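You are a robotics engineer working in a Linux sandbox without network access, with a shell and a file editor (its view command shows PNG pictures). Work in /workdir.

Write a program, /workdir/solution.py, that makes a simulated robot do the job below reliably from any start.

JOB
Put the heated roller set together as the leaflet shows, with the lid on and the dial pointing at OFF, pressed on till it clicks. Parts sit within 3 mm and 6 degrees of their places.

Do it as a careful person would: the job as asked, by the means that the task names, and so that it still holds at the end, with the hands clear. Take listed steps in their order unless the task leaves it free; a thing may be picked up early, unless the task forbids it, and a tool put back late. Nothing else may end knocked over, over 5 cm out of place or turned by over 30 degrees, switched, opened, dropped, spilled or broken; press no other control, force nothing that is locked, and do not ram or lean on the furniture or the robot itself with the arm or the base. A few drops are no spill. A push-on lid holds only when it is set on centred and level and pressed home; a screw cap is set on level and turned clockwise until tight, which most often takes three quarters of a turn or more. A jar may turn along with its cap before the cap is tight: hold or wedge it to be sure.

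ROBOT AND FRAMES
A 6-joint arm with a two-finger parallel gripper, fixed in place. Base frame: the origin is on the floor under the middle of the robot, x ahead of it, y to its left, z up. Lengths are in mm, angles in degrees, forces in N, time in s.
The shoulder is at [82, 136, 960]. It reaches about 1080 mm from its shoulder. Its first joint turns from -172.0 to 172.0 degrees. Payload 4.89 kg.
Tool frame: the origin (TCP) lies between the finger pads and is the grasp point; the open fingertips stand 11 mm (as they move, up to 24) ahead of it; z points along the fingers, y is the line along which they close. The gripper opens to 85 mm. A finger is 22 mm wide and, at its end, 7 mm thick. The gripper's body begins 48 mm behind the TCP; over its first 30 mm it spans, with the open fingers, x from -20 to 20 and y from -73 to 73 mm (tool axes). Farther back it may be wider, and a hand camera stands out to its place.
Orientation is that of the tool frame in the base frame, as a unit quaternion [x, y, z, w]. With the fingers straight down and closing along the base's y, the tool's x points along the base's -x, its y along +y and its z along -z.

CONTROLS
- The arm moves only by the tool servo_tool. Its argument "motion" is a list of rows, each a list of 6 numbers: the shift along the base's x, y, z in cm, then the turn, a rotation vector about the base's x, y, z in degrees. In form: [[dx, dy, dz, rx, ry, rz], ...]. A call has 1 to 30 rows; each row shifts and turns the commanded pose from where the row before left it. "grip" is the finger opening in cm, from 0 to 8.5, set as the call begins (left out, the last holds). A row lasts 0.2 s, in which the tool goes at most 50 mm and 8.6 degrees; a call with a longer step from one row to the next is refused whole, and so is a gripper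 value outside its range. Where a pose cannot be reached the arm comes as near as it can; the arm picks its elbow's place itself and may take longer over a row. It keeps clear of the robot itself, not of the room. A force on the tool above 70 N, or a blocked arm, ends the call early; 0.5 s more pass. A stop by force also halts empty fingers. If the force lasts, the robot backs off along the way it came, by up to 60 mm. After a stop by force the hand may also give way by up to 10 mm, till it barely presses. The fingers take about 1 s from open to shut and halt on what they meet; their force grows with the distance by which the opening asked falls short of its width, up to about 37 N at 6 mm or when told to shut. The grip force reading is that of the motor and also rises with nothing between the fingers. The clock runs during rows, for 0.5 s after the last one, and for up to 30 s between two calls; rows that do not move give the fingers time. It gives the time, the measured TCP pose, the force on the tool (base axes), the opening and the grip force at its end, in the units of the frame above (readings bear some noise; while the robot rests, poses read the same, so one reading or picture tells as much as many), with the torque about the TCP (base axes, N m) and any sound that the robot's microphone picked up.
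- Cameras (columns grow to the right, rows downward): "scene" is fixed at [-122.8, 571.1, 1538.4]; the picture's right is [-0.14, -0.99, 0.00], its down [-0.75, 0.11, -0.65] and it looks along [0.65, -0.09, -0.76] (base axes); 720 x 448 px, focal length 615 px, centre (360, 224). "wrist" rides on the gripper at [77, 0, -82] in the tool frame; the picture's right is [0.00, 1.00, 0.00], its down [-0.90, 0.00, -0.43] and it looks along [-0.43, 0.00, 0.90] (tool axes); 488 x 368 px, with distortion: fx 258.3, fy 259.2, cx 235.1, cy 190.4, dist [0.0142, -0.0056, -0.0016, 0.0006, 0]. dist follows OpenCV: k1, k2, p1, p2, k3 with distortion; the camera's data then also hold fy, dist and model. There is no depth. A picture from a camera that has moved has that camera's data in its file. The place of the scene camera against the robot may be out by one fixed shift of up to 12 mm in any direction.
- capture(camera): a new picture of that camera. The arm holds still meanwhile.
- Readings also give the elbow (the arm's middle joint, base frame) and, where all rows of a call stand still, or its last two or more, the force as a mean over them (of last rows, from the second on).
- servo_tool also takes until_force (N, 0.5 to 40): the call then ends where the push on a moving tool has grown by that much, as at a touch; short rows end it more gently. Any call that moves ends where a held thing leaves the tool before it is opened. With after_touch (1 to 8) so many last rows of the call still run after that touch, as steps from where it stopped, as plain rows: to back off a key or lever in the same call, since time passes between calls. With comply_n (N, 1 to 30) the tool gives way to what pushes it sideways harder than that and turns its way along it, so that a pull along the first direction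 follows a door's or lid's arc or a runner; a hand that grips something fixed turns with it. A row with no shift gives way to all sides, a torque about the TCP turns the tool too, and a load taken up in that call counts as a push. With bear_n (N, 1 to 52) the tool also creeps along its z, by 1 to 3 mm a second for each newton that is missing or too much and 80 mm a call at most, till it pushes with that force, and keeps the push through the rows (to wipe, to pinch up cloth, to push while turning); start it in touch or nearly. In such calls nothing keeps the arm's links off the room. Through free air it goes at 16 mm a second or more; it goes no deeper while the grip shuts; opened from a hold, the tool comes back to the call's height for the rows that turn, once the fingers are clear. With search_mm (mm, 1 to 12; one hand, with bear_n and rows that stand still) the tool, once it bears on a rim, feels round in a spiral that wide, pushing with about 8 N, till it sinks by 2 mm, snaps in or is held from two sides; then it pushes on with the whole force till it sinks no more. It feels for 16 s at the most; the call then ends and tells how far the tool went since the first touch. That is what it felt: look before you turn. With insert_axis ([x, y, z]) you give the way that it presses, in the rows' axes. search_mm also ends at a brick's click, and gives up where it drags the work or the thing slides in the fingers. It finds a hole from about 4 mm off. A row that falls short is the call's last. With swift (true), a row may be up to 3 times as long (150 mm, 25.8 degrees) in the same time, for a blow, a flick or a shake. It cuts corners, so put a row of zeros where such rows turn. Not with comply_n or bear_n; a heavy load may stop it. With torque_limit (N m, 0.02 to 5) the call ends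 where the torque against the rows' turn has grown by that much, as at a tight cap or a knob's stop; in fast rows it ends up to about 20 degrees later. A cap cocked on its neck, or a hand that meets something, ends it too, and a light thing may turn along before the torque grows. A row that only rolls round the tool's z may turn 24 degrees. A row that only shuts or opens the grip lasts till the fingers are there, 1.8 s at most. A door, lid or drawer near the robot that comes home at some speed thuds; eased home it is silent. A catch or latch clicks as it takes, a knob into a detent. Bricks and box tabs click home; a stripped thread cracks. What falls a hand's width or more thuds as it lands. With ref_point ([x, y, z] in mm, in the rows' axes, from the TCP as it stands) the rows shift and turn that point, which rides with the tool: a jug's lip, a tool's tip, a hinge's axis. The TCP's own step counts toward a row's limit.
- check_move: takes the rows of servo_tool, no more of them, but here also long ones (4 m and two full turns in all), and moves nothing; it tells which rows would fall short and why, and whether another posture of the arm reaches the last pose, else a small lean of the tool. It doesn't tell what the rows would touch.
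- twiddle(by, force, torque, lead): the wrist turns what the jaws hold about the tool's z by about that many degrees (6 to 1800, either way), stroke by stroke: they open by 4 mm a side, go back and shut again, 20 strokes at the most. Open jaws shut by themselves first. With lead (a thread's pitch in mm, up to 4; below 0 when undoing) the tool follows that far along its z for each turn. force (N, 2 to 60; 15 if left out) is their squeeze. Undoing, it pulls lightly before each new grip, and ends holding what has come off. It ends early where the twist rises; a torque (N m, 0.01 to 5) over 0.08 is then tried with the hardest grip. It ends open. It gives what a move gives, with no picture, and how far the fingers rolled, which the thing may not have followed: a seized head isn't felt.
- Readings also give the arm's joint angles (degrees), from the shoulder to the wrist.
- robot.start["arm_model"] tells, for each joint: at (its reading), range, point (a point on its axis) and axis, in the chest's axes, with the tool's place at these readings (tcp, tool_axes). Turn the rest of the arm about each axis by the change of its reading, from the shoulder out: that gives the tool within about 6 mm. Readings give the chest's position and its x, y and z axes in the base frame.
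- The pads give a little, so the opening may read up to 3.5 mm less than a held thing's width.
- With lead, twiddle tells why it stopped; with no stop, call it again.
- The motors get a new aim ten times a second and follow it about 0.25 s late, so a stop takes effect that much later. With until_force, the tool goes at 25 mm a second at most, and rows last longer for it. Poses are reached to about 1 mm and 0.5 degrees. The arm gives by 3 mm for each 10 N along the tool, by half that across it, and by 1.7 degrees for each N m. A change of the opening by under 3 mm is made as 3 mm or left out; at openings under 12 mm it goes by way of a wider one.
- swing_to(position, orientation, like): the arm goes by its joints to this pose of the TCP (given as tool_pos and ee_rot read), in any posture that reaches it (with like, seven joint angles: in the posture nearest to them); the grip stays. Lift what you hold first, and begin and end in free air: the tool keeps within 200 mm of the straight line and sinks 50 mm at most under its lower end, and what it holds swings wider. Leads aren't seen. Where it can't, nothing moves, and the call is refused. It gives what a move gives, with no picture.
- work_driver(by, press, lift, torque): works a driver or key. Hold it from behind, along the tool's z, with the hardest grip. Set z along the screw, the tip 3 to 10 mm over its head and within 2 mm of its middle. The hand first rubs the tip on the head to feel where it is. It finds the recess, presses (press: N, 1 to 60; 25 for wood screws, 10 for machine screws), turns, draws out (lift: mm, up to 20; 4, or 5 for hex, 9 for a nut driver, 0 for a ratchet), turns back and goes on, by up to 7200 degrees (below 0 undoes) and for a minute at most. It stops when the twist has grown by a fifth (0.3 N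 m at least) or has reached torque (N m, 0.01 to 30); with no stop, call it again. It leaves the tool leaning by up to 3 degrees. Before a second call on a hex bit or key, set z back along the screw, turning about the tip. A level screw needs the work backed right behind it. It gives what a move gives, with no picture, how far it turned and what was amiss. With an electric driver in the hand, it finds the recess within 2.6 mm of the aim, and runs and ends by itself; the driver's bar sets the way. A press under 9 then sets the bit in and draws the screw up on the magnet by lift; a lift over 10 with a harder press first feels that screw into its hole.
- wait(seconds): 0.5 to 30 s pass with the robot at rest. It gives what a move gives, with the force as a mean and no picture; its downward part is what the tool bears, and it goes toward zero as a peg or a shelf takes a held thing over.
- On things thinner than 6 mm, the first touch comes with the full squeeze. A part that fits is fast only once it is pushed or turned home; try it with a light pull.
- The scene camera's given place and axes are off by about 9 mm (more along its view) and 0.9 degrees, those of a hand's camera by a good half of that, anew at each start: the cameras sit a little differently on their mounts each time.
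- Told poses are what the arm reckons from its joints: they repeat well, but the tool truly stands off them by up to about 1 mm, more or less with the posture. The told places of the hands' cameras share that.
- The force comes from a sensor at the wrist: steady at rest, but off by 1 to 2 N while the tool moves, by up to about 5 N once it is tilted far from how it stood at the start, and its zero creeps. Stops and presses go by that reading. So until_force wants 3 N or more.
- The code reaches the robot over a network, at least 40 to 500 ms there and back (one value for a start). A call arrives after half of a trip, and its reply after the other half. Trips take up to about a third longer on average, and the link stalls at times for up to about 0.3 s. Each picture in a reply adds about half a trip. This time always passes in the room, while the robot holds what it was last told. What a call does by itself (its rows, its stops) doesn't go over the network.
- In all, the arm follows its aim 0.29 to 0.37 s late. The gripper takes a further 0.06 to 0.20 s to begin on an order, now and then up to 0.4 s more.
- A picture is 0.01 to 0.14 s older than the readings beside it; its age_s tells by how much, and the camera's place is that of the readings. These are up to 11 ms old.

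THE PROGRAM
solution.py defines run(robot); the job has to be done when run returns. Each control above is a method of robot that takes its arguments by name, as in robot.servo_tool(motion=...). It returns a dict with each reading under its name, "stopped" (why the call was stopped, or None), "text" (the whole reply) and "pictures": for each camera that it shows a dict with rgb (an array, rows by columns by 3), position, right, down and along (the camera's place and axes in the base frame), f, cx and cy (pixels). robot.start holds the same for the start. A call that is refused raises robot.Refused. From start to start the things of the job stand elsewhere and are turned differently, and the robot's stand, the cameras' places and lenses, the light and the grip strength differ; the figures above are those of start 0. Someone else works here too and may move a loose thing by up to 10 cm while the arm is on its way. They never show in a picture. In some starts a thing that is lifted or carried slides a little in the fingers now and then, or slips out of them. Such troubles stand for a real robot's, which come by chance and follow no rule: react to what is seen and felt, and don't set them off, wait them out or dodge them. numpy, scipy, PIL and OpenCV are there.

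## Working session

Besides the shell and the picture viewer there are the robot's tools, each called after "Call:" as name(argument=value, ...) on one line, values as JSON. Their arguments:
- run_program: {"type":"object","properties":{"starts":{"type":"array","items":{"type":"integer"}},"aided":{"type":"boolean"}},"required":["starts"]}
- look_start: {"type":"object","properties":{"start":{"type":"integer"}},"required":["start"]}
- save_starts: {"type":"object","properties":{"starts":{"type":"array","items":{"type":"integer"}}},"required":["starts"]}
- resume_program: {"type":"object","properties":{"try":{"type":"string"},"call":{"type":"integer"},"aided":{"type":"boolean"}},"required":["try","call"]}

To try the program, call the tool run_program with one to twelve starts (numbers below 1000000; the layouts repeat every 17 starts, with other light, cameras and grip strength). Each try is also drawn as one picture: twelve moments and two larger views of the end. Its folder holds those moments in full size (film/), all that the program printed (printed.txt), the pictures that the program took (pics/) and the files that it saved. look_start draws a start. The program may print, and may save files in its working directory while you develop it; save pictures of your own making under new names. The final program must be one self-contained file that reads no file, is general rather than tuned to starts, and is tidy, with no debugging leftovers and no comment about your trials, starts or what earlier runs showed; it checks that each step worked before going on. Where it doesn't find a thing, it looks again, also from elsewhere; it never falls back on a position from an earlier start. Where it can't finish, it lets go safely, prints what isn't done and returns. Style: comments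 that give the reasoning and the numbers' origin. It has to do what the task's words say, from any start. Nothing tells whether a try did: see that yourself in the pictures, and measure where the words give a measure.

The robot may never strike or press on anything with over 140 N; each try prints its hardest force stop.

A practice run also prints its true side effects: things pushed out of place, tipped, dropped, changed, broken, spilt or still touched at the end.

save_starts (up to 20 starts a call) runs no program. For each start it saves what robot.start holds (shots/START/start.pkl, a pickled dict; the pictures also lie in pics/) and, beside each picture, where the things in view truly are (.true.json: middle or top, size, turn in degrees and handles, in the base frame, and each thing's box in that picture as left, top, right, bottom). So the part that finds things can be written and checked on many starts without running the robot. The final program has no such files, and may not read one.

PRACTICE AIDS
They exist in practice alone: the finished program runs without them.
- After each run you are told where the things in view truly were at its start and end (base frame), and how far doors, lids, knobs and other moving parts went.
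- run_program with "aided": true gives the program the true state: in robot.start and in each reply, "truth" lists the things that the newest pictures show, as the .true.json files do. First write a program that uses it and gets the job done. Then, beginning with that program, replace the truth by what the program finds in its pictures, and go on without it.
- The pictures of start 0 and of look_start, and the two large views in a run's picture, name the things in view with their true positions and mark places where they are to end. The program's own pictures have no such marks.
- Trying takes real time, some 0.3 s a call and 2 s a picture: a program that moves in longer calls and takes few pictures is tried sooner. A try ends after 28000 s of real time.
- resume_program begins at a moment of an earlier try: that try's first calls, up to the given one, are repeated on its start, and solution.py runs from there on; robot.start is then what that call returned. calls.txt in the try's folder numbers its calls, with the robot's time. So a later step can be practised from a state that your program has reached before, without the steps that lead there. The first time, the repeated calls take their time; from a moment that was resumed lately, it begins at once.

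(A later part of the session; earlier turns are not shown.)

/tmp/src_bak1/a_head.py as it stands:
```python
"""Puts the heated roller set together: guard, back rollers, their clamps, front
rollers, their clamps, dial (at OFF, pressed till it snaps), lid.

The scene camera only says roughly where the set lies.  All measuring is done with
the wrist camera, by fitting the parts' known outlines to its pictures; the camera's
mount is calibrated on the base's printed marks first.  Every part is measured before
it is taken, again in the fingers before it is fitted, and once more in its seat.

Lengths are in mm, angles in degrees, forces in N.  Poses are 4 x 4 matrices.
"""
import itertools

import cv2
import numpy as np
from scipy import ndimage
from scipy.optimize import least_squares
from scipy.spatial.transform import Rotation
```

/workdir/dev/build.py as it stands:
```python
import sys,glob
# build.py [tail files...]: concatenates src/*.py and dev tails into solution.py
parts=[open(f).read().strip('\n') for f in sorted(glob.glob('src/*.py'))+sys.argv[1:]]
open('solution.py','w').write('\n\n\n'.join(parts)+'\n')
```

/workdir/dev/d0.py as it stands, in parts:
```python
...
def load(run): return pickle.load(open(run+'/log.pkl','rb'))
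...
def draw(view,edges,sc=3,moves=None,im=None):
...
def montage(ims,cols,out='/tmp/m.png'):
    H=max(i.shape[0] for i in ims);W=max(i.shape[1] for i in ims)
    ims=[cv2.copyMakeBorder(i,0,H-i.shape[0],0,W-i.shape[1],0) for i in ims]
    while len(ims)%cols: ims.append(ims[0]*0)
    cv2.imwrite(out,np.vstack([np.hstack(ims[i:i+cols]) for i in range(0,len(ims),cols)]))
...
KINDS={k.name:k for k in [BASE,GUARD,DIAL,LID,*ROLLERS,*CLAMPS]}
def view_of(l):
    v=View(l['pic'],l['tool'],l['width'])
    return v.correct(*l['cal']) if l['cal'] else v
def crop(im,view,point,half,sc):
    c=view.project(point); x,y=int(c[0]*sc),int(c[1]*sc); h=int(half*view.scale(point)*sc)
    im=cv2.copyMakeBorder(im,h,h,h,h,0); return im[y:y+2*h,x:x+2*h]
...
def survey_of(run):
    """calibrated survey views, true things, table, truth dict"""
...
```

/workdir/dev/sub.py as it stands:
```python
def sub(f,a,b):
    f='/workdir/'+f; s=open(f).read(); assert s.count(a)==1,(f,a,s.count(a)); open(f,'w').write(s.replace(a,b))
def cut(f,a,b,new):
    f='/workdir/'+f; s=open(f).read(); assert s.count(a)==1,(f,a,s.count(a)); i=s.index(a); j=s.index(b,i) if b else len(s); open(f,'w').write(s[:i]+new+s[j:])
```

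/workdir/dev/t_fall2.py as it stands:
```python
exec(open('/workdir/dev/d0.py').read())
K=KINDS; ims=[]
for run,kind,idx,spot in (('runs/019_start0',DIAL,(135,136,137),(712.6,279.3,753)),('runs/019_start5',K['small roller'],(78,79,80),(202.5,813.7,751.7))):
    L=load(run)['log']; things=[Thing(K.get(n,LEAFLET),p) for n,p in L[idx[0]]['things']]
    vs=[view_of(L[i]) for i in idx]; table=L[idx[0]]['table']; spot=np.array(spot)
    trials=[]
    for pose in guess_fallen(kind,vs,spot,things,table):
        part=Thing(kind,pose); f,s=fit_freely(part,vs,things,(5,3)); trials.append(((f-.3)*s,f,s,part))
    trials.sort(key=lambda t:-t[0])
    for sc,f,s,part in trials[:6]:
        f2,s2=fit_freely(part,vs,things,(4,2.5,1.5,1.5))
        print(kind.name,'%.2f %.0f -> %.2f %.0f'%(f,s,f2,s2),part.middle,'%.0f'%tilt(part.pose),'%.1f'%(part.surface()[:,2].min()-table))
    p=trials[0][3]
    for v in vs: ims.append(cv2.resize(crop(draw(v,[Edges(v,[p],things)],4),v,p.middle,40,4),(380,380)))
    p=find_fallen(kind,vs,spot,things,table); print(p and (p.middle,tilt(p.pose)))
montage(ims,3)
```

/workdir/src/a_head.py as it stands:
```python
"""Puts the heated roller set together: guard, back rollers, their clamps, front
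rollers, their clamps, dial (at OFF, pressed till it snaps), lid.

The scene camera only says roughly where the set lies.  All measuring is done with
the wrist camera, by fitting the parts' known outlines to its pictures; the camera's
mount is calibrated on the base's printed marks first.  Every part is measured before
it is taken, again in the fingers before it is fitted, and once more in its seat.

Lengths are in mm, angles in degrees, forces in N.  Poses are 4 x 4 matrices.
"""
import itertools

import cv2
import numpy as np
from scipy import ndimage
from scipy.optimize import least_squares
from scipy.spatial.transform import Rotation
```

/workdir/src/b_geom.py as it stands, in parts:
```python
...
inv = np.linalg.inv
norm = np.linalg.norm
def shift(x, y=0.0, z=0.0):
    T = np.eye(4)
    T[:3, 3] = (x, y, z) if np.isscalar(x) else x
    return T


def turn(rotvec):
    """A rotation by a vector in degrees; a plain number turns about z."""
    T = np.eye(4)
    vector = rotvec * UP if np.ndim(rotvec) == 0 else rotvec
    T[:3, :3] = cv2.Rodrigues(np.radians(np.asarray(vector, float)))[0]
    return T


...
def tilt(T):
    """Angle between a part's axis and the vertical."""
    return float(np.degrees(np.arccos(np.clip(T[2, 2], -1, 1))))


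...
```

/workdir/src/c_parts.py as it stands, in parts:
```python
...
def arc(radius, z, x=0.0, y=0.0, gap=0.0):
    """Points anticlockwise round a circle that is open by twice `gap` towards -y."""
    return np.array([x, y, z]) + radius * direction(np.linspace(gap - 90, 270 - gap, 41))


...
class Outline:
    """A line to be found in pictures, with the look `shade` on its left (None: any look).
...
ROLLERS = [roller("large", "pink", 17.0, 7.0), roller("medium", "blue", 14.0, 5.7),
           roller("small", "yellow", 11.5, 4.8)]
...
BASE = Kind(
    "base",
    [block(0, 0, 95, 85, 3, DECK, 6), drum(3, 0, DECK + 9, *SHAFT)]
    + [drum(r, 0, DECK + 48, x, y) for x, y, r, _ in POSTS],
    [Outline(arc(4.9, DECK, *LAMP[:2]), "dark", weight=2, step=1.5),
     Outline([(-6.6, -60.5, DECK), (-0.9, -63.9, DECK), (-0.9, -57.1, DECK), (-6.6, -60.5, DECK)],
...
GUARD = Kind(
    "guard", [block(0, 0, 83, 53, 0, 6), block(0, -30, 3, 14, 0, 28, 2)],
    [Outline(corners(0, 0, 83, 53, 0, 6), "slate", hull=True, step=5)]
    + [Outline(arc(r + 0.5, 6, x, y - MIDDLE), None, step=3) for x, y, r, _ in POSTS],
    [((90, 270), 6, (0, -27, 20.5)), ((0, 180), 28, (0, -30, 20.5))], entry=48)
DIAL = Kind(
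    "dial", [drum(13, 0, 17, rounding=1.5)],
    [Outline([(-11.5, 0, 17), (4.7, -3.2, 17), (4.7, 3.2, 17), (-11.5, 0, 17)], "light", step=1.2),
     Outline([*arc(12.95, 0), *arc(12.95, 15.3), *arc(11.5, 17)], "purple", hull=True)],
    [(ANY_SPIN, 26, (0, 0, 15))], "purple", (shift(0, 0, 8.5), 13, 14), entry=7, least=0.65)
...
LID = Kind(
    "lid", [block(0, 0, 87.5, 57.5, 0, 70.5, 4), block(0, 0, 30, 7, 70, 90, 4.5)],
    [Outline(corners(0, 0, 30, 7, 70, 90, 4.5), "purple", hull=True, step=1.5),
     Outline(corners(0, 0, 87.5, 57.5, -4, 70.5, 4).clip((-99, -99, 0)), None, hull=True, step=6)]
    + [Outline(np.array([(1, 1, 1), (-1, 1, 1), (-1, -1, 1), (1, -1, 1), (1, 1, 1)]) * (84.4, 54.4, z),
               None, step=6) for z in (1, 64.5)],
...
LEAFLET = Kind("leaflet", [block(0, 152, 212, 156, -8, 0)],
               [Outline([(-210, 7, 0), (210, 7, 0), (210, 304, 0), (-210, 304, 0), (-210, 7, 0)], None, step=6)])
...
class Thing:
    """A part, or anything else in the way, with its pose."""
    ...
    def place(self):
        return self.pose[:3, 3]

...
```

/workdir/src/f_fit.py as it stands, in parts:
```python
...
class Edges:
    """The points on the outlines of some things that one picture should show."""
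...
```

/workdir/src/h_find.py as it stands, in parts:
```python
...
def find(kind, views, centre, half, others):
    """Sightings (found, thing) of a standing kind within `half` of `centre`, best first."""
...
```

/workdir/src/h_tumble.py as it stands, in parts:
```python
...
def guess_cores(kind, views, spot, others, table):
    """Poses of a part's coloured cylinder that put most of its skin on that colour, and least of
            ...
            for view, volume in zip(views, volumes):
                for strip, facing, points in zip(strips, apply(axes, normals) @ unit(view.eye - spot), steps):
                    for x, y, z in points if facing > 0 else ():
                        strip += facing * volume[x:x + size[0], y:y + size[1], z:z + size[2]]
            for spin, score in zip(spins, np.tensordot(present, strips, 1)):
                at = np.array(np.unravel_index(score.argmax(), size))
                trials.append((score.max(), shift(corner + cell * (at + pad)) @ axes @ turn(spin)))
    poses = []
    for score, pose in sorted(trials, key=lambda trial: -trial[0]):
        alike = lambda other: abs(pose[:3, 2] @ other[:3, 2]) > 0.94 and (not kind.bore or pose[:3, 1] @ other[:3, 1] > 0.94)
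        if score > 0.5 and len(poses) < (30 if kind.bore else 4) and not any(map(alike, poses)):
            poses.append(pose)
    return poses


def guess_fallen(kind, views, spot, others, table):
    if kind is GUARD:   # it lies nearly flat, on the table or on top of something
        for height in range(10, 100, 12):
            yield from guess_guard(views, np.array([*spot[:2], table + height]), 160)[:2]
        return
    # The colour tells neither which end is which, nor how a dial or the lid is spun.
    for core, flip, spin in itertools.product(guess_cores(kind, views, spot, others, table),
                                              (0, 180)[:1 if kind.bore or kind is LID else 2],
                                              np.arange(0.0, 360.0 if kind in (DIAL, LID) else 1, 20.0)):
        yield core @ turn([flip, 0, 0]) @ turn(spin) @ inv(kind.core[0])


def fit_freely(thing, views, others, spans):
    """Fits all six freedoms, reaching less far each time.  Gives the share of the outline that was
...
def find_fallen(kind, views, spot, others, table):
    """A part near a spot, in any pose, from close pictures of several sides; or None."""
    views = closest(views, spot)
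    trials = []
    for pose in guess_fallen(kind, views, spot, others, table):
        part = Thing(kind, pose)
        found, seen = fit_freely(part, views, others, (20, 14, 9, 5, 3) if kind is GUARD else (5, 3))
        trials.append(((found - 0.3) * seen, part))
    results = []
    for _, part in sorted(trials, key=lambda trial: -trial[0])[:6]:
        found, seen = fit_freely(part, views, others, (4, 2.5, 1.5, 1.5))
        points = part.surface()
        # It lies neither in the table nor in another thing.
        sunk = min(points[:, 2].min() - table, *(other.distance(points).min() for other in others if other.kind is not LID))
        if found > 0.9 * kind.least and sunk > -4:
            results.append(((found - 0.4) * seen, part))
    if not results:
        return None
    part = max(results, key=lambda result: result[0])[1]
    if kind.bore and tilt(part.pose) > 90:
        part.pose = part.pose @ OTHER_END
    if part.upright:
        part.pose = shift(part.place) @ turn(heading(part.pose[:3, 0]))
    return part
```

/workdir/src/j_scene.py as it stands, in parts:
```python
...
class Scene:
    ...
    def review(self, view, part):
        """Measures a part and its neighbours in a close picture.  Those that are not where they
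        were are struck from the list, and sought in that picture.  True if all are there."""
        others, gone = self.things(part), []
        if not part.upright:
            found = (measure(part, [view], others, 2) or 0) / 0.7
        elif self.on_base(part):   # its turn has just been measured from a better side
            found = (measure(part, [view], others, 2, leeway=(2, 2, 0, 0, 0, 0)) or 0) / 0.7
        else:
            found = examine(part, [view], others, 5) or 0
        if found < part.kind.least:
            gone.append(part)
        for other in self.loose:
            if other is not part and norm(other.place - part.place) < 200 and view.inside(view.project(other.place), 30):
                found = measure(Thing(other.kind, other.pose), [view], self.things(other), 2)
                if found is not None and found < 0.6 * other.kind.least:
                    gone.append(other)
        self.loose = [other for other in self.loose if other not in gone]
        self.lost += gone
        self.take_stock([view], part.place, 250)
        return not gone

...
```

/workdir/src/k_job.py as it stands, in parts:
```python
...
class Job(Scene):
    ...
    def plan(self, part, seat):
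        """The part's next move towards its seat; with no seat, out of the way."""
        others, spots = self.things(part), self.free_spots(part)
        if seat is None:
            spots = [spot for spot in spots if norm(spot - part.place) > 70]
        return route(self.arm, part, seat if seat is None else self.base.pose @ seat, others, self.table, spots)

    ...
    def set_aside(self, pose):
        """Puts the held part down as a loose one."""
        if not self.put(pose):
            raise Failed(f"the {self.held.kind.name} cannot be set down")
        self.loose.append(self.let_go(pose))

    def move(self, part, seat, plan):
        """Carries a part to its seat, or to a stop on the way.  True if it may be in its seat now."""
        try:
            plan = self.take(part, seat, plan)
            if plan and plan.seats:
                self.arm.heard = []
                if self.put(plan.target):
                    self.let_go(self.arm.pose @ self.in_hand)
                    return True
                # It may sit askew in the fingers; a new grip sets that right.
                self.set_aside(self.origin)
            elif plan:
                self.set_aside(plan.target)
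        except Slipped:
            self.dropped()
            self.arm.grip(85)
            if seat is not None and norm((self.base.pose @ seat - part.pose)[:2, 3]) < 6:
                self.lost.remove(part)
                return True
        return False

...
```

View /tmp/m.png

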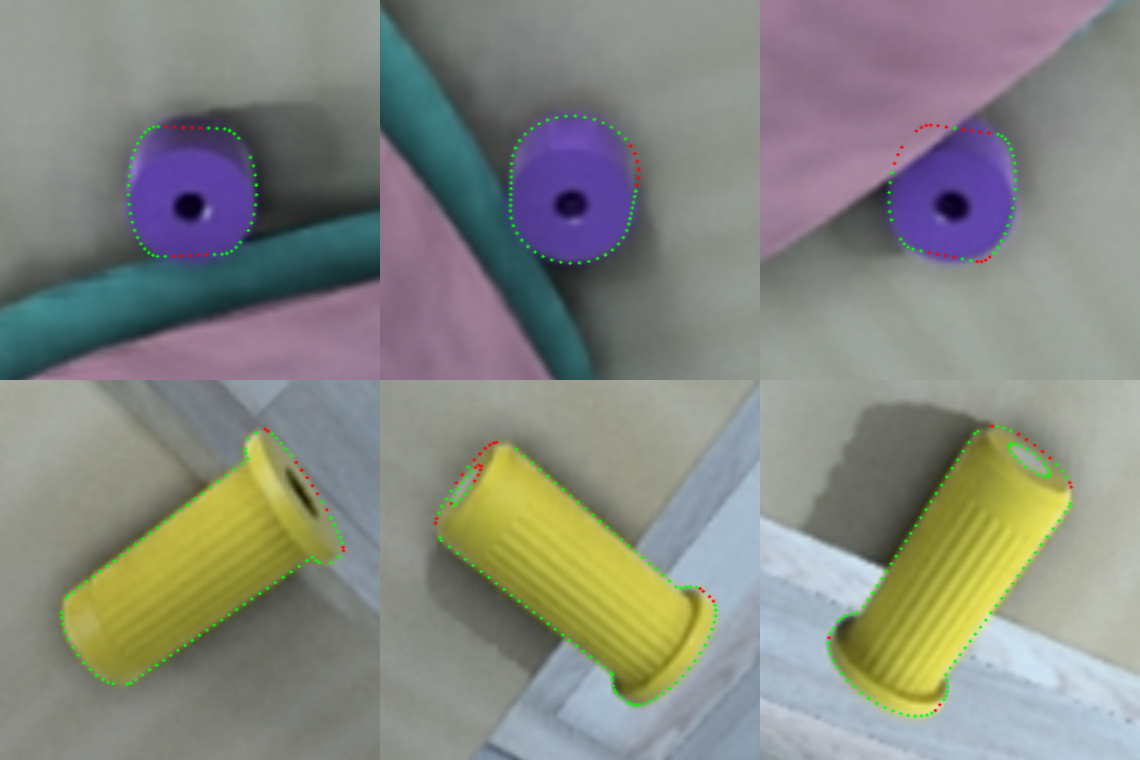

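```bash
cd /workdir; cat > /tmp/e.py <<'E'
exec(open('dev/sub.py').read())
sub('src/c_parts.py','''     Outline([*arc(12.95, 0), *arc(12.95, 15.3), *arc(11.5, 17)], "purple", hull=True)],''','''     Outline([*arc(12.95, 0), *arc(12.95, 15.3), *arc(11.5, 17)], "purple", hull=True),
     Outline(arc(3.2, 0)[::-1], "dark", weight=2, step=1.2)],   # the bore, seen when it has fallen''')
sub('src/h_tumble.py','''    for score, pose in sorted(trials, key=lambda trial: -trial[0]):
        alike''','''    # Standing on end is likely whatever its score, so it goes first.
    for score, pose in trials[:1] + sorted(trials, key=lambda trial: -trial[0]):
        alike''')
sub('src/h_tumble.py','''        # It lies neither in the table nor in another thing.
        sunk = min(points[:, 2].min() - table, *''','''        # It lies neither in the table nor in another thing; a flange may hang 3 mm over an edge.
        sunk = min(points[:, 2].min() + 3 - table, *''')
sub('src/k_job.py','''            elif plan:
                self.set_aside(plan.target)
''','''            elif plan:
                self.set_aside(plan.target)
            elif part in self.loose and not part.upright:   # how it lies may have been misjudged
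                self.loose.remove(part)
                self.lost.append(part)
''')
E
python /tmp/e.py; python dev/t_fall2.py; cat > /tmp/t.py <<'E'
exec(open('/workdir/dev/d0.py').read())
LID.least=0.0
for run in sorted(glob.glob('runs/01[5679]_start*')):
    vs,tt,table,ts=survey_of(run)
    base=[t for t in tt if t.kind is BASE][0]; lid=[t for t in tt if t.kind is LID]
    others=[t for t in tt if t.kind in ROLLERS or t.kind in (BASE,GUARD)]
    r=find(LID,vs,np.array([*base.place[:2],table]),560,others)
    print(run,[(round(float(f),2),round(float(norm(t.place-lid[0].place)))) for f,t in r])
E
python /tmp/t.py; grep -h "examine lid\|measure lid" runs/01[5-9]*/notes.txt | awk '{print $1,$3}' | sort | uniq -c | awk '{printf "%s:%s(%s) ",$2,$3,$1}'
```

```text
dial 0.47 243 -> 0.48 248 [712.68 279.3  750.39] 65 -5.0
dial 0.44 250 -> 0.46 265 [713.5  279.72 750.21] 116 -4.5
dial 0.43 254 -> 0.48 249 [712.7  279.28 750.31] 64 -5.1
dial 0.43 252 -> 0.47 264 [713.56 279.69 750.14] 116 -4.5
dial 0.43 247 -> 0.48 265 [713.56 279.68 750.15] 117 -4.5
dial 0.43 246 -> 0.47 262 [713.46 279.71 750.27] 116 -4.4
None
small roller 0.87 366 -> 0.86 366 [205.1  810.57 750.87] 89 -4.4
small roller 0.77 361 -> 0.86 370 [205.1  810.57 750.85] 89 -4.5
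small roller 0.66 326 -> 0.68 333 [203.82 812.24 750.98] 88 -4.9
small roller 0.63 324 -> 0.68 334 [203.77 812.28 750.92] 88 -4.9
small roller 0.56 353 -> 0.64 330 [205.7  810.58 749.6 ] 71 -13.5
small roller 0.56 277 -> 0.86 362 [205.1  810.57 750.85] 89 -4.5
(array([205.1 , 810.57, 750.85]), 88.69939953819683)
runs/015_start1 [(0.7, 0), (0.35, 387), (0.33, 319), (0.3, 395), (0.19, 1), (0.15, 217), (0.15, 219), (0.11, 213)]
runs/015_start10 [(0.57, 1), (0.57, 1), (0.29, 353), (0.27, 392), (0.12, 284), (0.11, 322), (0.1, 288), (0.1, 285), (0.09, 333)]
runs/015_start11 [(0.57, 1), (0.32, 312), (0.29, 1), (0.13, 258), (0.13, 315), (0.12, 290)]
runs/015_start12 [(0.69, 1), (0.33, 319), (0.31, 324), (0.31, 314), (0.23, 341), (0.13, 18), (0.11, 252), (0.1, 234), (0.08, 237)]
runs/015_start6 [(0.65, 0), (0.33, 312), (0.24, 323), (0.15, 323), (0.14, 274), (0.13, 312)]
runs/015_start7 [(0.59, 1), (0.49, 380), (0.36, 296), (0.36, 307), (0.14, 322), (0.13, 314), (0.13, 299)]
runs/015_start8 [(0.61, 1), (0.35, 369), (0.35, 325), (0.25, 377), (0.22, 236), (0.18, 237), (0.17, 271), (0.17, 268), (0.15, 248)]
runs/015_start9 [(0.62, 1), (0.62, 1), (0.36, 342), (0.33, 342), (0.32, 289), (0.2, 141), (0.16, 159), (0.15, 177), (0.14, 133)]
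runs/016_start10 [(0.59, 1), (0.4, 398), (0.3, 432), (0.28, 402), (0.27, 371), (0.25, 339), (0.15, 282), (0.14, 295), (0.13, 22), (0.13, 310)]
runs/016_start11 [(0.61, 1), (0.39, 368), (0.31, 3), (0.29, 284), (0.15, 13), (0.12, 283), (0.12, 278), (0.11, 271)]
runs/016_start3 [(0.66, 0), (0.32, 317), (0.31, 318), (0.27, 299), (0.25, 271), (0.18, 294), (0.16, 284), (0.12, 250), (0.12, 282)]
runs/016_start6 [(0.67, 0), (0.3, 320), (0.28, 326), (0.27, 262), (0.25, 286), (0.24, 300), (0.19, 6), (0.17, 273), (0.11, 292)]
runs/017_start13 [(0.68, 2), (0.43, 2), (0.29, 332), (0.28, 410), (0.27, 382), (0.14, 191), (0.13, 193), (0.13, 14), (0.12, 186)]
runs/017_start14 [(0.66, 1), (0.66, 1), (0.31, 263), (0.29, 238), (0.27, 314), (0.25, 239), (0.19, 236), (0.18, 237), (0.17, 18), (0.12, 229)]
runs/017_start15 [(0.64, 2), (0.64, 2), (0.3, 390), (0.26, 369), (0.26, 405), (0.24, 408), (0.24, 386), (0.17, 234), (0.17, 213), (0.13, 214)]
runs/017_start16 [(0.72, 1), (0.72, 1), (0.33, 467), (0.31, 455), (0.31, 413), (0.3, 400), (0.29, 377), (0.29, 388), (0.27, 433), (0.17, 215), (0.15, 215)]
runs/017_start2 [(0.62, 0), (0.62, 1), (0.31, 380), (0.27, 341), (0.27, 341), (0.24, 374), (0.2, 284), (0.19, 294), (0.14, 266)]
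runs/019_start0 [(0.7, 1), (0.28, 331), (0.25, 346), (0.25, 328), (0.25, 380), (0.24, 330), (0.22, 374), (0.22, 370), (0.11, 197), (0.1, 191), (0.09, 187)]
runs/019_start5 [(0.7, 1), (0.7, 1), (0.32, 396), (0.28, 384), (0.26, 400), (0.18, 2), (0.14, 149), (0.12, 172), (0.1, 186)]
examine:0.54(1) examine:0.59(1) examine:0.66(1) examine:0.67(1) examine:0.75(3) examine:0.76(2) examine:0.78(1) examine:0.79(2) examine:0.81(1) examine:0.84(1) measure:0.37(1) measure:0.38(1) measure:0.39(1) measure:0.44(2) measure:0.48(1) measure:0.49(1) measure:0.5(2) measure:0.51(2) measure:0.59(1) measure:0.6(1) measure:0.62(2) measure:0.63(3) measure:0.64(8) measure:0.65(5) measure:0.66(4) measure:0.67(3) measure:0.68(1) measure:0.69(2) measure:0.7(5) measure:0.71(3) measure:0.73(1) measure:0.74(1) measure:0.75(1) measure:0.76(2) measure:0.77(4) measure:0.78(2) measure:0.79(1) measure:0.81(1) measure:0.83(1) measure:None(2) 
```

```bash
cd /workdir; grep -h "examine" runs/01[5-9]*/notes.txt | awk '{for(i=2;i<=NF;i++) if($i ~ /^(0\.[0-9]+|None|0)$/){ if($i=="None"||$i<0.62) print; break}}' | cut -c1-170; cat > /tmp/t.py <<'E'
exec(open('/workdir/dev/d0.py').read())
K=KINDS; ims=[]
run,kind,idx,spot='runs/019_start0',DIAL,(135,136,137),(712.6,279.3,753)
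L=load(run)['log']; things=[Thing(K.get(n,LEAFLET),p) for n,p in L[idx[0]]['things']]
vs=[view_of(L[i]) for i in idx]; table=L[idx[0]]['table']; spot=np.array(spot)
for c in guess_cores(kind,vs,spot,things,table): print(c[:3,3],tilt(c))
c=guess_cores(kind,vs,spot,things,table)[0]
p=Thing(kind,c@turn([180,0,0])@inv(kind.core[0]))
for s in ((5,),(3,),(2.5,1.5,1.5)): print(fit_freely(p,vs,things,s),p.middle,tilt(p.pose))
for v in vs: ims.append(cv2.resize(crop(draw(v,[Edges(v,[p],things)],4),v,p.middle,40,4),(380,380)))
montage(ims,3)
E
python /tmp/t.py
```

```text
    examine small roller 0.03 (751.1 451.4 739.7 y163.1 t0.0) moved [-4.1  5.7 -0. ] 0.0 err [39.1 35.4 -0.3] yaw -150.9 truetilt 0
    examine lid 0.59 (790.9 568.9 739.7 y137.5 t0.0) moved [-0.8 -0.2  0. ] -0.2 err [-0.1 -0.1 -0.3] yaw 179.5 truetilt 0
    examine guard 0.08 (476.5 772.3 740.1 y-37.5 t0.0) moved [ 6.  -5.3  0. ] 4.6 err [-42.5   3.3   0.1] yaw 3.5 truetilt 0
    examine medium roller 1.0 (328.5 727.8 739.9 y108.3 t0.0) moved [ 0.3  0.4 -0. ] -0.4 err [-0.5 -0.2 -0.1] yaw -149.7 truetilt 0
    examine large roller 0.01 (293.2 732.6 740.1 y122.6 t0.0) moved [-5.3 -1.7  0. ] -0.0 err [ 54.2 -16.4   0.1] yaw -44.4 truetilt 0
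    examine large roller 0.02 (728.2 40.8 740.1 y117.2 t0.0) moved [-1.3  6.2  0. ] -0.0 err [ 71.2 -22.2   0.1] yaw 118.2 truetilt 0
    examine lid 0.54 (890.6 -23.8 740.1 y95.2 t0.0) moved [-0.2 -0.2 -0. ] -0.1 err [-0.4  0.2  0.1] yaw -179.8 truetilt 0
    examine large roller 0.01 (378.7 399.7 740.2 y110.9 t0.0) moved [ 1.3 -1.9  0. ] 0.0 err [-67.3  29.7   0.2] yaw -28.1 truetilt 0
[712.6  279.3  764.05] 0.0
[712.6  279.3  752.05] 90.0
[712.6  279.3  752.05] 75.0
[715.6  279.3  749.05] 75.0
(np.float64(0.28953345233692007), np.float64(270.0)) [712.98 280.15 762.1 ] 171.08666185010924
(np.float64(0.3236492329873315), np.float64(270.0)) [712.74 280.42 761.11] 163.95786465210696
(np.float64(0.36276620704313783), np.float64(248.0)) [712.77 281.2  758.81] 159.29365563448786
```

View /tmp/m.png

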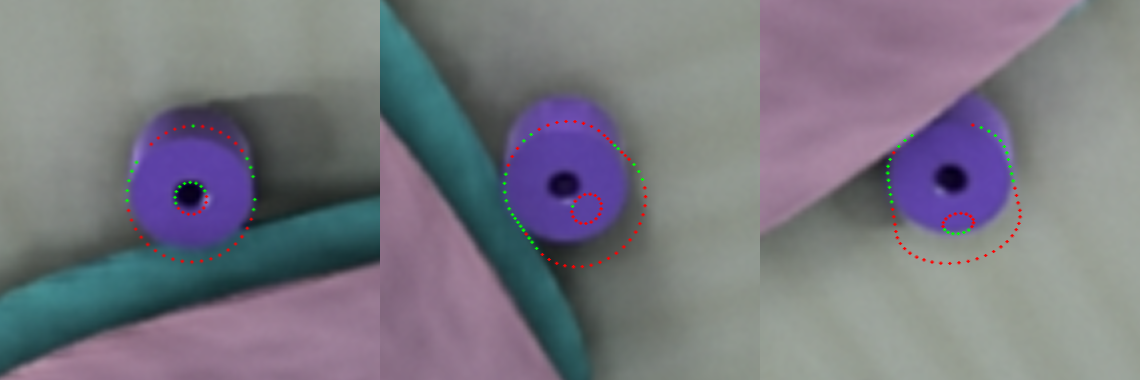

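```bash
cd /workdir; cat > /tmp/e.py <<'E'
exec(open('dev/sub.py').read())
sub('src/h_tumble.py','''    # Standing on end is likely whatever its score, so it goes first.
    for score, pose in trials[:1] + sorted(''','''    for score, pose in sorted(''')
sub('src/h_tumble.py','''    # The colour tells neither''','''    yield shift(*spot[:2], table + kind.height) @ turn([180, 0, 0])   # on its head
    # The colour tells neither''')
sub('src/j_scene.py','''        if found < part.kind.least:
            gone.append(part)''','''        if found < 0.8 * part.kind.least:   # an empty place scores under 0.2
            gone.append(part)''')
E
python /tmp/e.py; python dev/t_fall2.py; python dev/t_fall.py | tail -22
```

```text
dial 0.91 270 -> 0.92 270 [713.49 279.38 747.97] 179 -0.8
dial 0.49 232 -> 0.49 233 [714.07 279.13 749.08] 64 -6.3
dial 0.48 242 -> 0.48 230 [714.08 279.14 749.05] 64 -6.3
dial 0.47 243 -> 0.48 248 [712.68 279.3  750.39] 65 -5.0
dial 0.47 229 -> 0.44 231 [713.97 278.78 749.95] 62 -5.5
dial 0.46 240 -> 0.45 231 [713.96 278.7  750.08] 61 -5.4
(array([713.49, 279.38, 747.97]), 179.10213496810266)
small roller 0.87 366 -> 0.86 366 [205.1  810.57 750.87] 89 -4.4
small roller 0.77 361 -> 0.86 370 [205.1  810.57 750.85] 89 -4.5
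small roller 0.66 326 -> 0.68 333 [203.82 812.24 750.98] 88 -4.9
small roller 0.63 324 -> 0.68 334 [203.77 812.28 750.92] 88 -4.9
small roller 0.62 317 -> 0.86 363 [205.12 810.57 750.84] 89 -4.4
small roller 0.56 353 -> 0.64 330 [205.7  810.58 749.6 ] 71 -13.5
(array([205.1 , 810.57, 750.85]), 88.69939953819683)
small clamp 21 []
medium roller (array([ 406.6 , -411.88,  755.33]), 93.62525980043) 1.2440319061279297
large clamp (array([ 440.39, -478.48,  760.05]), 89.49889607152599) 4.242948532104492
   [ 442.   -479.    763.93] 75.0 [ 0.76 -0.6   0.26] [ 0.2  -0.16 -0.97]
   [ 445.   -479.    763.93] 59.99999999999999 [ 0.63 -0.59  0.5 ] [ 0.53 -0.14 -0.84]
   [ 439.   -476.    766.93] 75.0 [-0.76  0.6   0.26] [-0.2   0.16 -0.97]
   [ 454.   -485.    760.93] 90.0 [1. 0. 0.] [ 0. -0. -1.]
(14, 16, 17, 21) (array([ 440.39, -478.48,  760.05]), 89.49889607152599, array([-0.  ,  0.01, -1.  ]), (np.float64(0.8826861440080858), np.float64(1209.0))) 4.9088568687438965
   [ 442.   -479.    763.93] 75.0 [ 0.76 -0.6   0.26] [ 0.2  -0.16 -0.97]
   [ 445.   -479.    760.93] 59.99999999999999 [ 0.63 -0.59  0.5 ] [ 0.53 -0.14 -0.84]
   [ 439.   -476.    766.93] 75.0 [-0.76  0.6   0.26] [-0.2   0.16 -0.97]
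   [ 454.   -485.    760.93] 90.0 [1. 0. 0.] [ 0. -0. -1.]
(16, 17, 21) (array([ 440.39, -478.5 ,  760.02]), 89.47309285131394, array([-0.  ,  0.01, -1.  ]), (np.float64(0.8969031795434914), np.float64(921.0))) 3.6276628971099854
   [ 460.   -494.    745.93] 75.0 [0.97 0.   0.26] [ 0.26 -0.   -0.97]
   [ 460.   -494.    745.93] 90.0 [1. 0. 0.] [ 0.    0.26 -0.97]
   [ 466.   -494.    748.93] 45.0 [0.68 0.21 0.71] [ 0.73 -0.05 -0.68]
   [ 475.   -476.    751.93] 45.0 [ 0.05 -0.71  0.71] [ 0.05 -0.71 -0.71]
(14, 16) (array([ 440.19, -478.25,  760.35]), 89.87986414546224, array([-0.,  0., -1.]), (np.float64(0.862497215926224), np.float64(595.0))) 2.814328670501709
   [ 460.   -494.    745.93] 90.0 [1. 0. 0.] [ 0. -0. -1.]
   [ 460.   -491.    751.93] 59.99999999999999 [0.87 0.   0.5 ] [ 0.5  -0.   -0.87]
   [ 445.   -467.    745.93] 59.99999999999999 [-0.86 -0.11  0.5 ] [-0.14 -0.89 -0.43]
(13, 14, 16) None 1.7703797817230225
```

```bash
cd /workdir; cat > /tmp/e.py <<'E'
exec(open('dev/sub.py').read())
sub('src/a_head.py','''The scene camera only says roughly where the set lies.  All measuring is done with
the wrist camera, by fitting the parts' known outlines to its pictures; the camera's
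mount is calibrated on the base's printed marks first.  Every part is measured before
it is taken, again in the fingers before it is fitted, and once more in its seat.
''','''The scene camera only says roughly where the set lies.  All measuring is done with the wrist
camera, by fitting the parts' known outlines to its pictures; its mount is first calibrated on
the rollers' white discs and the open pads.  Every part is measured before it is taken, again
in the fingers before it is fitted, and once more in its seat.  A part that has been moved is
looked for, one that has fallen is stood up again, and one that sits askew is fitted anew.
''')
E
python /tmp/e.py; python dev/build.py dev/t_log.py; tail -5 solution.py
```

```text
    finally:
        open('notes.txt','w').write('\n'.join(NOTES)+'\n')
        pickle.dump(dict(log=LOG,start=robot.start),open('log.pkl','wb'))
        s='\n'.join(NOTES)
        print('pics',len(LOG),'calls',spy.n,'t %.0f'%spy.t,'cpu %.0f'%(time.process_time()-t),{k:s.count(k) for k in('SLID','SLIPPED in take','SLIPPED in put','spiral','search ->','False','DETOUR','FAILED','FALLEN','NONE') if k in s})
```

Call:
run_program(starts=[1713,1714,1716,1701,1707,1708])

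```text
start 1713: the program ran to its end; ended at 869 s after 376 calls; force stops 0; side effects: none; picture: runs/020_start1713/film.png
truly, at the start (base frame, mm): heated roller base middle [604.0, 576.0, 783.0], turned -139.0 degrees; grey heat guard middle [509.0, 784.0, 754.0], turned 33.0 degrees; large heated roller middle [557.0, 351.0, 768.0], turned -131.0 degrees; large roller clamp middle [457.0, 891.0, 758.0], turned -95.0 degrees; medium heated roller middle [446.0, 609.0, 768.0], turned -35.0 degrees; medium roller clamp middle [466.0, 494.0, 758.0], turned 165.0 degrees; large heated roller middle [408.0, 552.0, 768.0], turned -38.0 degrees; large roller clamp middle [645.0, 395.0, 758.0], turned -179.0 degrees; small heated roller middle [756.0, 350.0, 768.0], turned -40.0 degrees; small roller clamp middle [393.0, 696.0, 758.0], turned 166.0 degrees; small heated roller middle [244.0, 679.0, 768.0], turned 99.0 degrees; small roller clamp middle [533.0, 416.0, 758.0], turned -177.0 degrees; clear roller lid middle [781.0, 459.0, 785.0], turned -46.0 degrees; purple heat dial middle [726.0, 275.0, 748.0], turned 17.0 degrees
truly, at the end (base frame, mm): heated roller base middle [604.0, 576.0, 783.0], turned -139.0 degrees; grey heat guard middle [617.0, 562.0, 792.0], turned -139.0 degrees; large heated roller middle [675.0, 577.0, 812.0], turned -128.0 degrees; large roller clamp middle [595.0, 504.0, 806.0], turned -140.0 degrees; medium heated roller middle [634.0, 541.0, 812.0], turned -55.0 degrees; medium roller clamp middle [636.0, 539.0, 806.0], turned -141.0 degrees; large heated roller middle [593.0, 505.0, 812.0], turned -58.0 degrees; large roller clamp middle [677.0, 575.0, 806.0], turned -138.0 degrees; small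 heated roller middle [633.0, 611.0, 812.0], turned -33.0 degrees; small roller clamp middle [567.0, 551.0, 806.0], turned -139.0 degrees; small heated roller middle [566.0, 553.0, 812.0], turned 74.0 degrees; small roller clamp middle [633.0, 610.0, 806.0], turned -137.0 degrees; clear roller lid middle [617.0, 561.0, 823.0], turned 41.0 degrees; purple heat dial middle [548.0, 608.0, 787.0], turned -142.0 degrees; leaflet middle [855.0, 760.0, 873.0], turned -40.0 degrees
The roller set is put together.
pics 76 calls 376 t 868 cpu 71 {'SLID': 1, 'spiral': 1, 'False': 2}

start 1714: the program ran to its end; ended at 1178 s after 537 calls; force stops 0; side effects: none; picture: runs/020_start1714/film.png
truly, at the start (base frame, mm): heated roller base middle [618.0, 596.0, 783.0], turned 48.0 degrees; grey heat guard middle [481.0, 750.0, 754.0], turned -60.0 degrees; large heated roller middle [699.0, 375.0, 768.0], turned 139.0 degrees; large roller clamp middle [350.0, 593.0, 758.0], turned -63.0 degrees; medium heated roller middle [390.0, 668.0, 768.0], turned 91.0 degrees; medium roller clamp middle [716.0, 449.0, 758.0], turned -75.0 degrees; large heated roller middle [452.0, 450.0, 768.0], turned 116.0 degrees; large roller clamp middle [642.0, 413.0, 758.0], turned -10.0 degrees; small heated roller middle [577.0, 331.0, 768.0], turned -11.0 degrees; small roller clamp middle [511.0, 494.0, 758.0], turned -136.0 degrees; small heated roller middle [297.0, 634.0, 768.0], turned -76.0 degrees; small roller clamp middle [412.0, 570.0, 758.0], turned -19.0 degrees; clear roller lid middle [821.0, 497.0, 785.0], turned -45.0 degrees; purple heat dial middle [724.0, 292.0, 748.0], turned -70.0 degrees
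truly, at the end (base frame, mm): heated roller base middle [617.0, 594.0, 783.0], turned 48.0 degrees; grey heat guard middle [603.0, 608.0, 792.0], turned 48.0 degrees; large heated roller middle [618.0, 666.0, 812.0], turned 155.0 degrees; large roller clamp middle [616.0, 668.0, 806.0], turned 48.0 degrees; medium heated roller middle [583.0, 625.0, 812.0], turned 77.0 degrees; medium roller clamp middle [581.0, 628.0, 806.0], turned 48.0 degrees; large heated roller middle [547.0, 585.0, 812.0], turned 142.0 degrees; large roller clamp middle [546.0, 587.0, 806.0], turned 49.0 degrees; small heated roller middle [593.0, 557.0, 812.0], turned 4.0 degrees; small roller clamp middle [592.0, 559.0, 806.0], turned 49.0 degrees; small heated roller middle [652.0, 623.0, 812.0], turned -94.0 degrees; small roller clamp middle [650.0, 625.0, 806.0], turned 49.0 degrees; clear roller lid middle [601.0, 608.0, 823.0], turned 49.0 degrees; purple heat dial middle [677.0, 569.0, 787.0], turned 47.0 degrees; leaflet middle [849.0, 731.0, 873.0], turned -41.0 degrees
The roller set is put together.
pics 113 calls 537 t 1178 cpu 99 {'SLID': 2, 'spiral': 4, 'False': 6}

start 1716: the program ran to its end; ended at 954 s after 405 calls; force stops 0; side effects: none; picture: runs/020_start1716/film.png
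truly, at the start (base frame, mm): heated roller base middle [597.0, 718.0, 783.0], turned -141.0 degrees; grey heat guard middle [474.0, 882.0, 754.0], turned -107.0 degrees; large heated roller middle [592.0, 415.0, 768.0], turned 168.0 degrees; large roller clamp middle [525.0, 534.0, 758.0], turned -107.0 degrees; medium heated roller middle [340.0, 807.0, 768.0], turned -53.0 degrees; medium roller clamp middle [388.0, 731.0, 758.0], turned -59.0 degrees; large heated roller middle [298.0, 735.0, 768.0], turned 141.0 degrees; large roller clamp middle [435.0, 583.0, 758.0], turned 66.0 degrees; small heated roller middle [667.0, 444.0, 768.0], turned 148.0 degrees; small roller clamp middle [474.0, 645.0, 758.0], turned 64.0 degrees; small heated roller middle [251.0, 797.0, 768.0], turned -69.0 degrees; small roller clamp middle [610.0, 545.0, 758.0], turned -52.0 degrees; clear roller lid middle [761.0, 557.0, 785.0], turned -41.0 degrees; purple heat dial middle [669.0, 358.0, 748.0], turned 26.0 degrees; folded pink t-shirt middle [855.0, 354.0, 770.0], turned -44.0 degrees
truly, at the end (base frame, mm): heated roller base middle [597.0, 718.0, 783.0], turned -141.0 degrees; grey heat guard middle [610.0, 703.0, 792.0], turned -141.0 degrees; large heated roller middle [668.0, 717.0, 812.0], turned -166.0 degrees; large roller clamp middle [670.0, 715.0, 806.0], turned -138.0 degrees; medium heated roller middle [626.0, 682.0, 812.0], turned -75.0 degrees; medium roller clamp middle [627.0, 681.0, 806.0], turned -140.0 degrees; large heated roller middle [584.0, 649.0, 812.0], turned 117.0 degrees; large roller clamp middle [585.0, 648.0, 806.0], turned -141.0 degrees; small heated roller middle [627.0, 752.0, 812.0], turned 168.0 degrees; small roller clamp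 middle [627.0, 751.0, 806.0], turned -139.0 degrees; small heated roller middle [558.0, 696.0, 812.0], turned -86.0 degrees; small roller clamp middle [558.0, 694.0, 806.0], turned -142.0 degrees; clear roller lid middle [610.0, 703.0, 823.0], turned 39.0 degrees; purple heat dial middle [542.0, 752.0, 787.0], turned -141.0 degrees; leaflet middle [708.0, 954.0, 873.0], turned -43.0 degrees
The roller set is put together.
pics 83 calls 405 t 954 cpu 252 {'spiral': 1, 'False': 4}

start 1701: the program ran to its end; ended at 104 s after 37 calls; force stops 0; side effects: none; picture: runs/020_start1701/film.png
truly, at the start (base frame, mm): heated roller base middle [597.0, 639.0, 783.0], turned -49.0 degrees; grey heat guard middle [567.0, 891.0, 754.0], turned 26.0 degrees; large heated roller middle [549.0, 443.0, 768.0], turned 39.0 degrees; large roller clamp middle [374.0, 766.0, 758.0], turned -66.0 degrees; medium heated roller middle [448.0, 723.0, 768.0], turned -4.0 degrees; medium roller clamp middle [757.0, 669.0, 758.0], turned 42.0 degrees; large heated roller middle [487.0, 530.0, 768.0], turned -154.0 degrees; large roller clamp middle [736.0, 256.0, 758.0], turned -111.0 degrees; small heated roller middle [745.0, 366.0, 768.0], turned -45.0 degrees; small roller clamp middle [390.0, 585.0, 758.0], turned 56.0 degrees; small heated roller middle [296.0, 678.0, 768.0], turned -73.0 degrees; small roller clamp middle [602.0, 391.0, 758.0], turned -130.0 degrees; clear roller lid middle [777.0, 496.0, 785.0], turned -37.0 degrees; purple heat dial middle [641.0, 331.0, 748.0], turned 166.0 degrees
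truly, at the end (base frame, mm): heated roller base middle [597.0, 639.0, 783.0], turned -49.0 degrees; grey heat guard middle [637.0, 894.0, 754.0], turned 26.0 degrees; large heated roller middle [549.0, 443.0, 768.0], turned 39.0 degrees; large roller clamp middle [374.0, 766.0, 758.0], turned -66.0 degrees; medium heated roller middle [448.0, 723.0, 768.0], turned -4.0 degrees; medium roller clamp middle [757.0, 669.0, 758.0], turned 42.0 degrees; large heated roller middle [487.0, 530.0, 768.0], turned -154.0 degrees; large roller clamp middle [736.0, 256.0, 758.0], turned -111.0 degrees; small heated roller middle [745.0, 366.0, 768.0], turned -45.0 degrees; small roller clamp middle [390.0, 585.0, 758.0], turned 56.0 degrees; small heated roller middle [296.0, 678.0, 768.0], turned -73.0 degrees; small roller clamp middle [602.0, 391.0, 758.0], turned -130.0 degrees; clear roller lid middle [777.0, 496.0, 785.0], turned -37.0 degrees; purple heat dial middle [641.0, 331.0, 748.0], turned 166.0 degrees; leaflet middle [916.0, 736.0, 873.0], turned -39.0 degrees
Not done: the hand cannot get at the guard.  Still to fit: guard, medium roller, large roller, large roller, medium clamp, large clamp, large clamp, small roller, small roller, small clamp, small clamp, dial, lid
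pics 10 calls 37 t 104 cpu 38 {'False': 2, 'FAILED': 4, 'NONE': 3}

start 1707: the program ran to its end; ended at 882 s after 389 calls; force stops 0; side effects: none; picture: runs/020_start1707/film.png
truly, at the start (base frame, mm): heated roller base middle [459.0, 637.0, 783.0], turned -47.0 degrees; grey heat guard middle [388.0, 855.0, 754.0], turned 142.0 degrees; large heated roller middle [425.0, 439.0, 768.0], turned -101.0 degrees; large roller clamp middle [234.0, 641.0, 758.0], turned -161.0 degrees; medium heated roller middle [307.0, 749.0, 768.0], turned -22.0 degrees; medium roller clamp middle [596.0, 689.0, 758.0], turned 28.0 degrees; large heated roller middle [297.0, 607.0, 768.0], turned -102.0 degrees; large roller clamp middle [492.0, 379.0, 758.0], turned 170.0 degrees; small heated roller middle [604.0, 339.0, 768.0], turned -178.0 degrees; small roller clamp middle [502.0, 490.0, 758.0], turned -65.0 degrees; small heated roller middle [164.0, 656.0, 768.0], turned -156.0 degrees; small roller clamp middle [516.0, 791.0, 758.0], turned -7.0 degrees; clear roller lid middle [654.0, 542.0, 785.0], turned 63.0 degrees; purple heat dial middle [600.0, 230.0, 748.0], turned -36.0 degrees; folded pink t-shirt middle [785.0, 283.0, 770.0], turned -44.0 degrees; folded teal t-shirt middle [776.0, 280.0, 750.0], turned -46.0 degrees
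truly, at the end (base frame, mm): heated roller base middle [459.0, 637.0, 783.0], turned -47.0 degrees; grey heat guard middle [474.0, 650.0, 792.0], turned -47.0 degrees; large heated roller middle [530.0, 629.0, 812.0], turned -69.0 degrees; large roller clamp middle [457.0, 710.0, 806.0], turned -47.0 degrees; medium heated roller middle [493.0, 669.0, 812.0], turned -37.0 degrees; medium roller clamp middle [494.0, 670.0, 806.0], turned -47.0 degrees; large heated roller middle [456.0, 708.0, 812.0], turned -81.0 degrees; large roller clamp middle [531.0, 631.0, 806.0], turned -47.0 degrees; small heated roller middle [485.0, 601.0, 812.0], turned -157.0 degrees; small roller clamp middle [487.0, 603.0, 806.0], turned -45.0 degrees; small heated roller middle [424.0, 665.0, 812.0], turned -173.0 degrees; small roller clamp middle [426.0, 666.0, 806.0], turned -47.0 degrees; clear roller lid middle [474.0, 651.0, 823.0], turned 133.0 degrees; purple heat dial middle [429.0, 580.0, 787.0], turned -45.0 degrees; leaflet middle [777.0, 776.0, 873.0], turned -47.0 degrees
The roller set is put together.
pics 78 calls 389 t 882 cpu 74 {'SLID': 2, 'spiral': 1, 'False': 1}

start 1708: the program ran to its end; ended at 789 s after 357 calls; force stops 0; side effects: none; picture: runs/020_start1708/film.png
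truly, at the start (base frame, mm): heated roller base middle [567.0, 659.0, 783.0], turned -50.0 degrees; grey heat guard middle [497.0, 879.0, 754.0], turned -46.0 degrees; large heated roller middle [524.0, 489.0, 768.0], turned -24.0 degrees; large roller clamp middle [690.0, 759.0, 758.0], turned -60.0 degrees; medium heated roller middle [405.0, 764.0, 768.0], turned -159.0 degrees; medium roller clamp middle [657.0, 370.0, 758.0], turned 38.0 degrees; large heated roller middle [380.0, 652.0, 768.0], turned -108.0 degrees; large roller clamp middle [721.0, 389.0, 758.0], turned -30.0 degrees; small heated roller middle [664.0, 454.0, 768.0], turned 90.0 degrees; small roller clamp middle [369.0, 845.0, 758.0], turned -115.0 degrees; small heated roller middle [337.0, 736.0, 768.0], turned 109.0 degrees; small roller clamp middle [410.0, 574.0, 758.0], turned 120.0 degrees; clear roller lid middle [787.0, 527.0, 785.0], turned -21.0 degrees; purple heat dial middle [703.0, 282.0, 748.0], turned 118.0 degrees
truly, at the end (base frame, mm): heated roller base middle [567.0, 659.0, 783.0], turned -50.0 degrees; grey heat guard middle [582.0, 672.0, 792.0], turned -49.0 degrees; large heated roller middle [637.0, 647.0, 812.0], turned -50.0 degrees; large roller clamp middle [569.0, 731.0, 806.0], turned -50.0 degrees; medium heated roller middle [602.0, 689.0, 812.0], turned -172.0 degrees; medium roller clamp middle [604.0, 690.0, 806.0], turned -50.0 degrees; large heated roller middle [567.0, 730.0, 812.0], turned -88.0 degrees; large roller clamp middle [640.0, 648.0, 806.0], turned -50.0 degrees; small heated roller middle [590.0, 620.0, 812.0], turned 105.0 degrees; small roller clamp middle [591.0, 621.0, 806.0], turned -50.0 degrees; small heated roller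 middle [533.0, 687.0, 812.0], turned 97.0 degrees; small roller clamp middle [534.0, 688.0, 806.0], turned -49.0 degrees; clear roller lid middle [582.0, 671.0, 823.0], turned 130.0 degrees; purple heat dial middle [534.0, 603.0, 787.0], turned -50.0 degrees; leaflet middle [791.0, 874.0, 873.0], turned -45.0 degrees
The roller set is put together.
pics 73 calls 357 t 789 cpu 81 {'spiral': 1}
```

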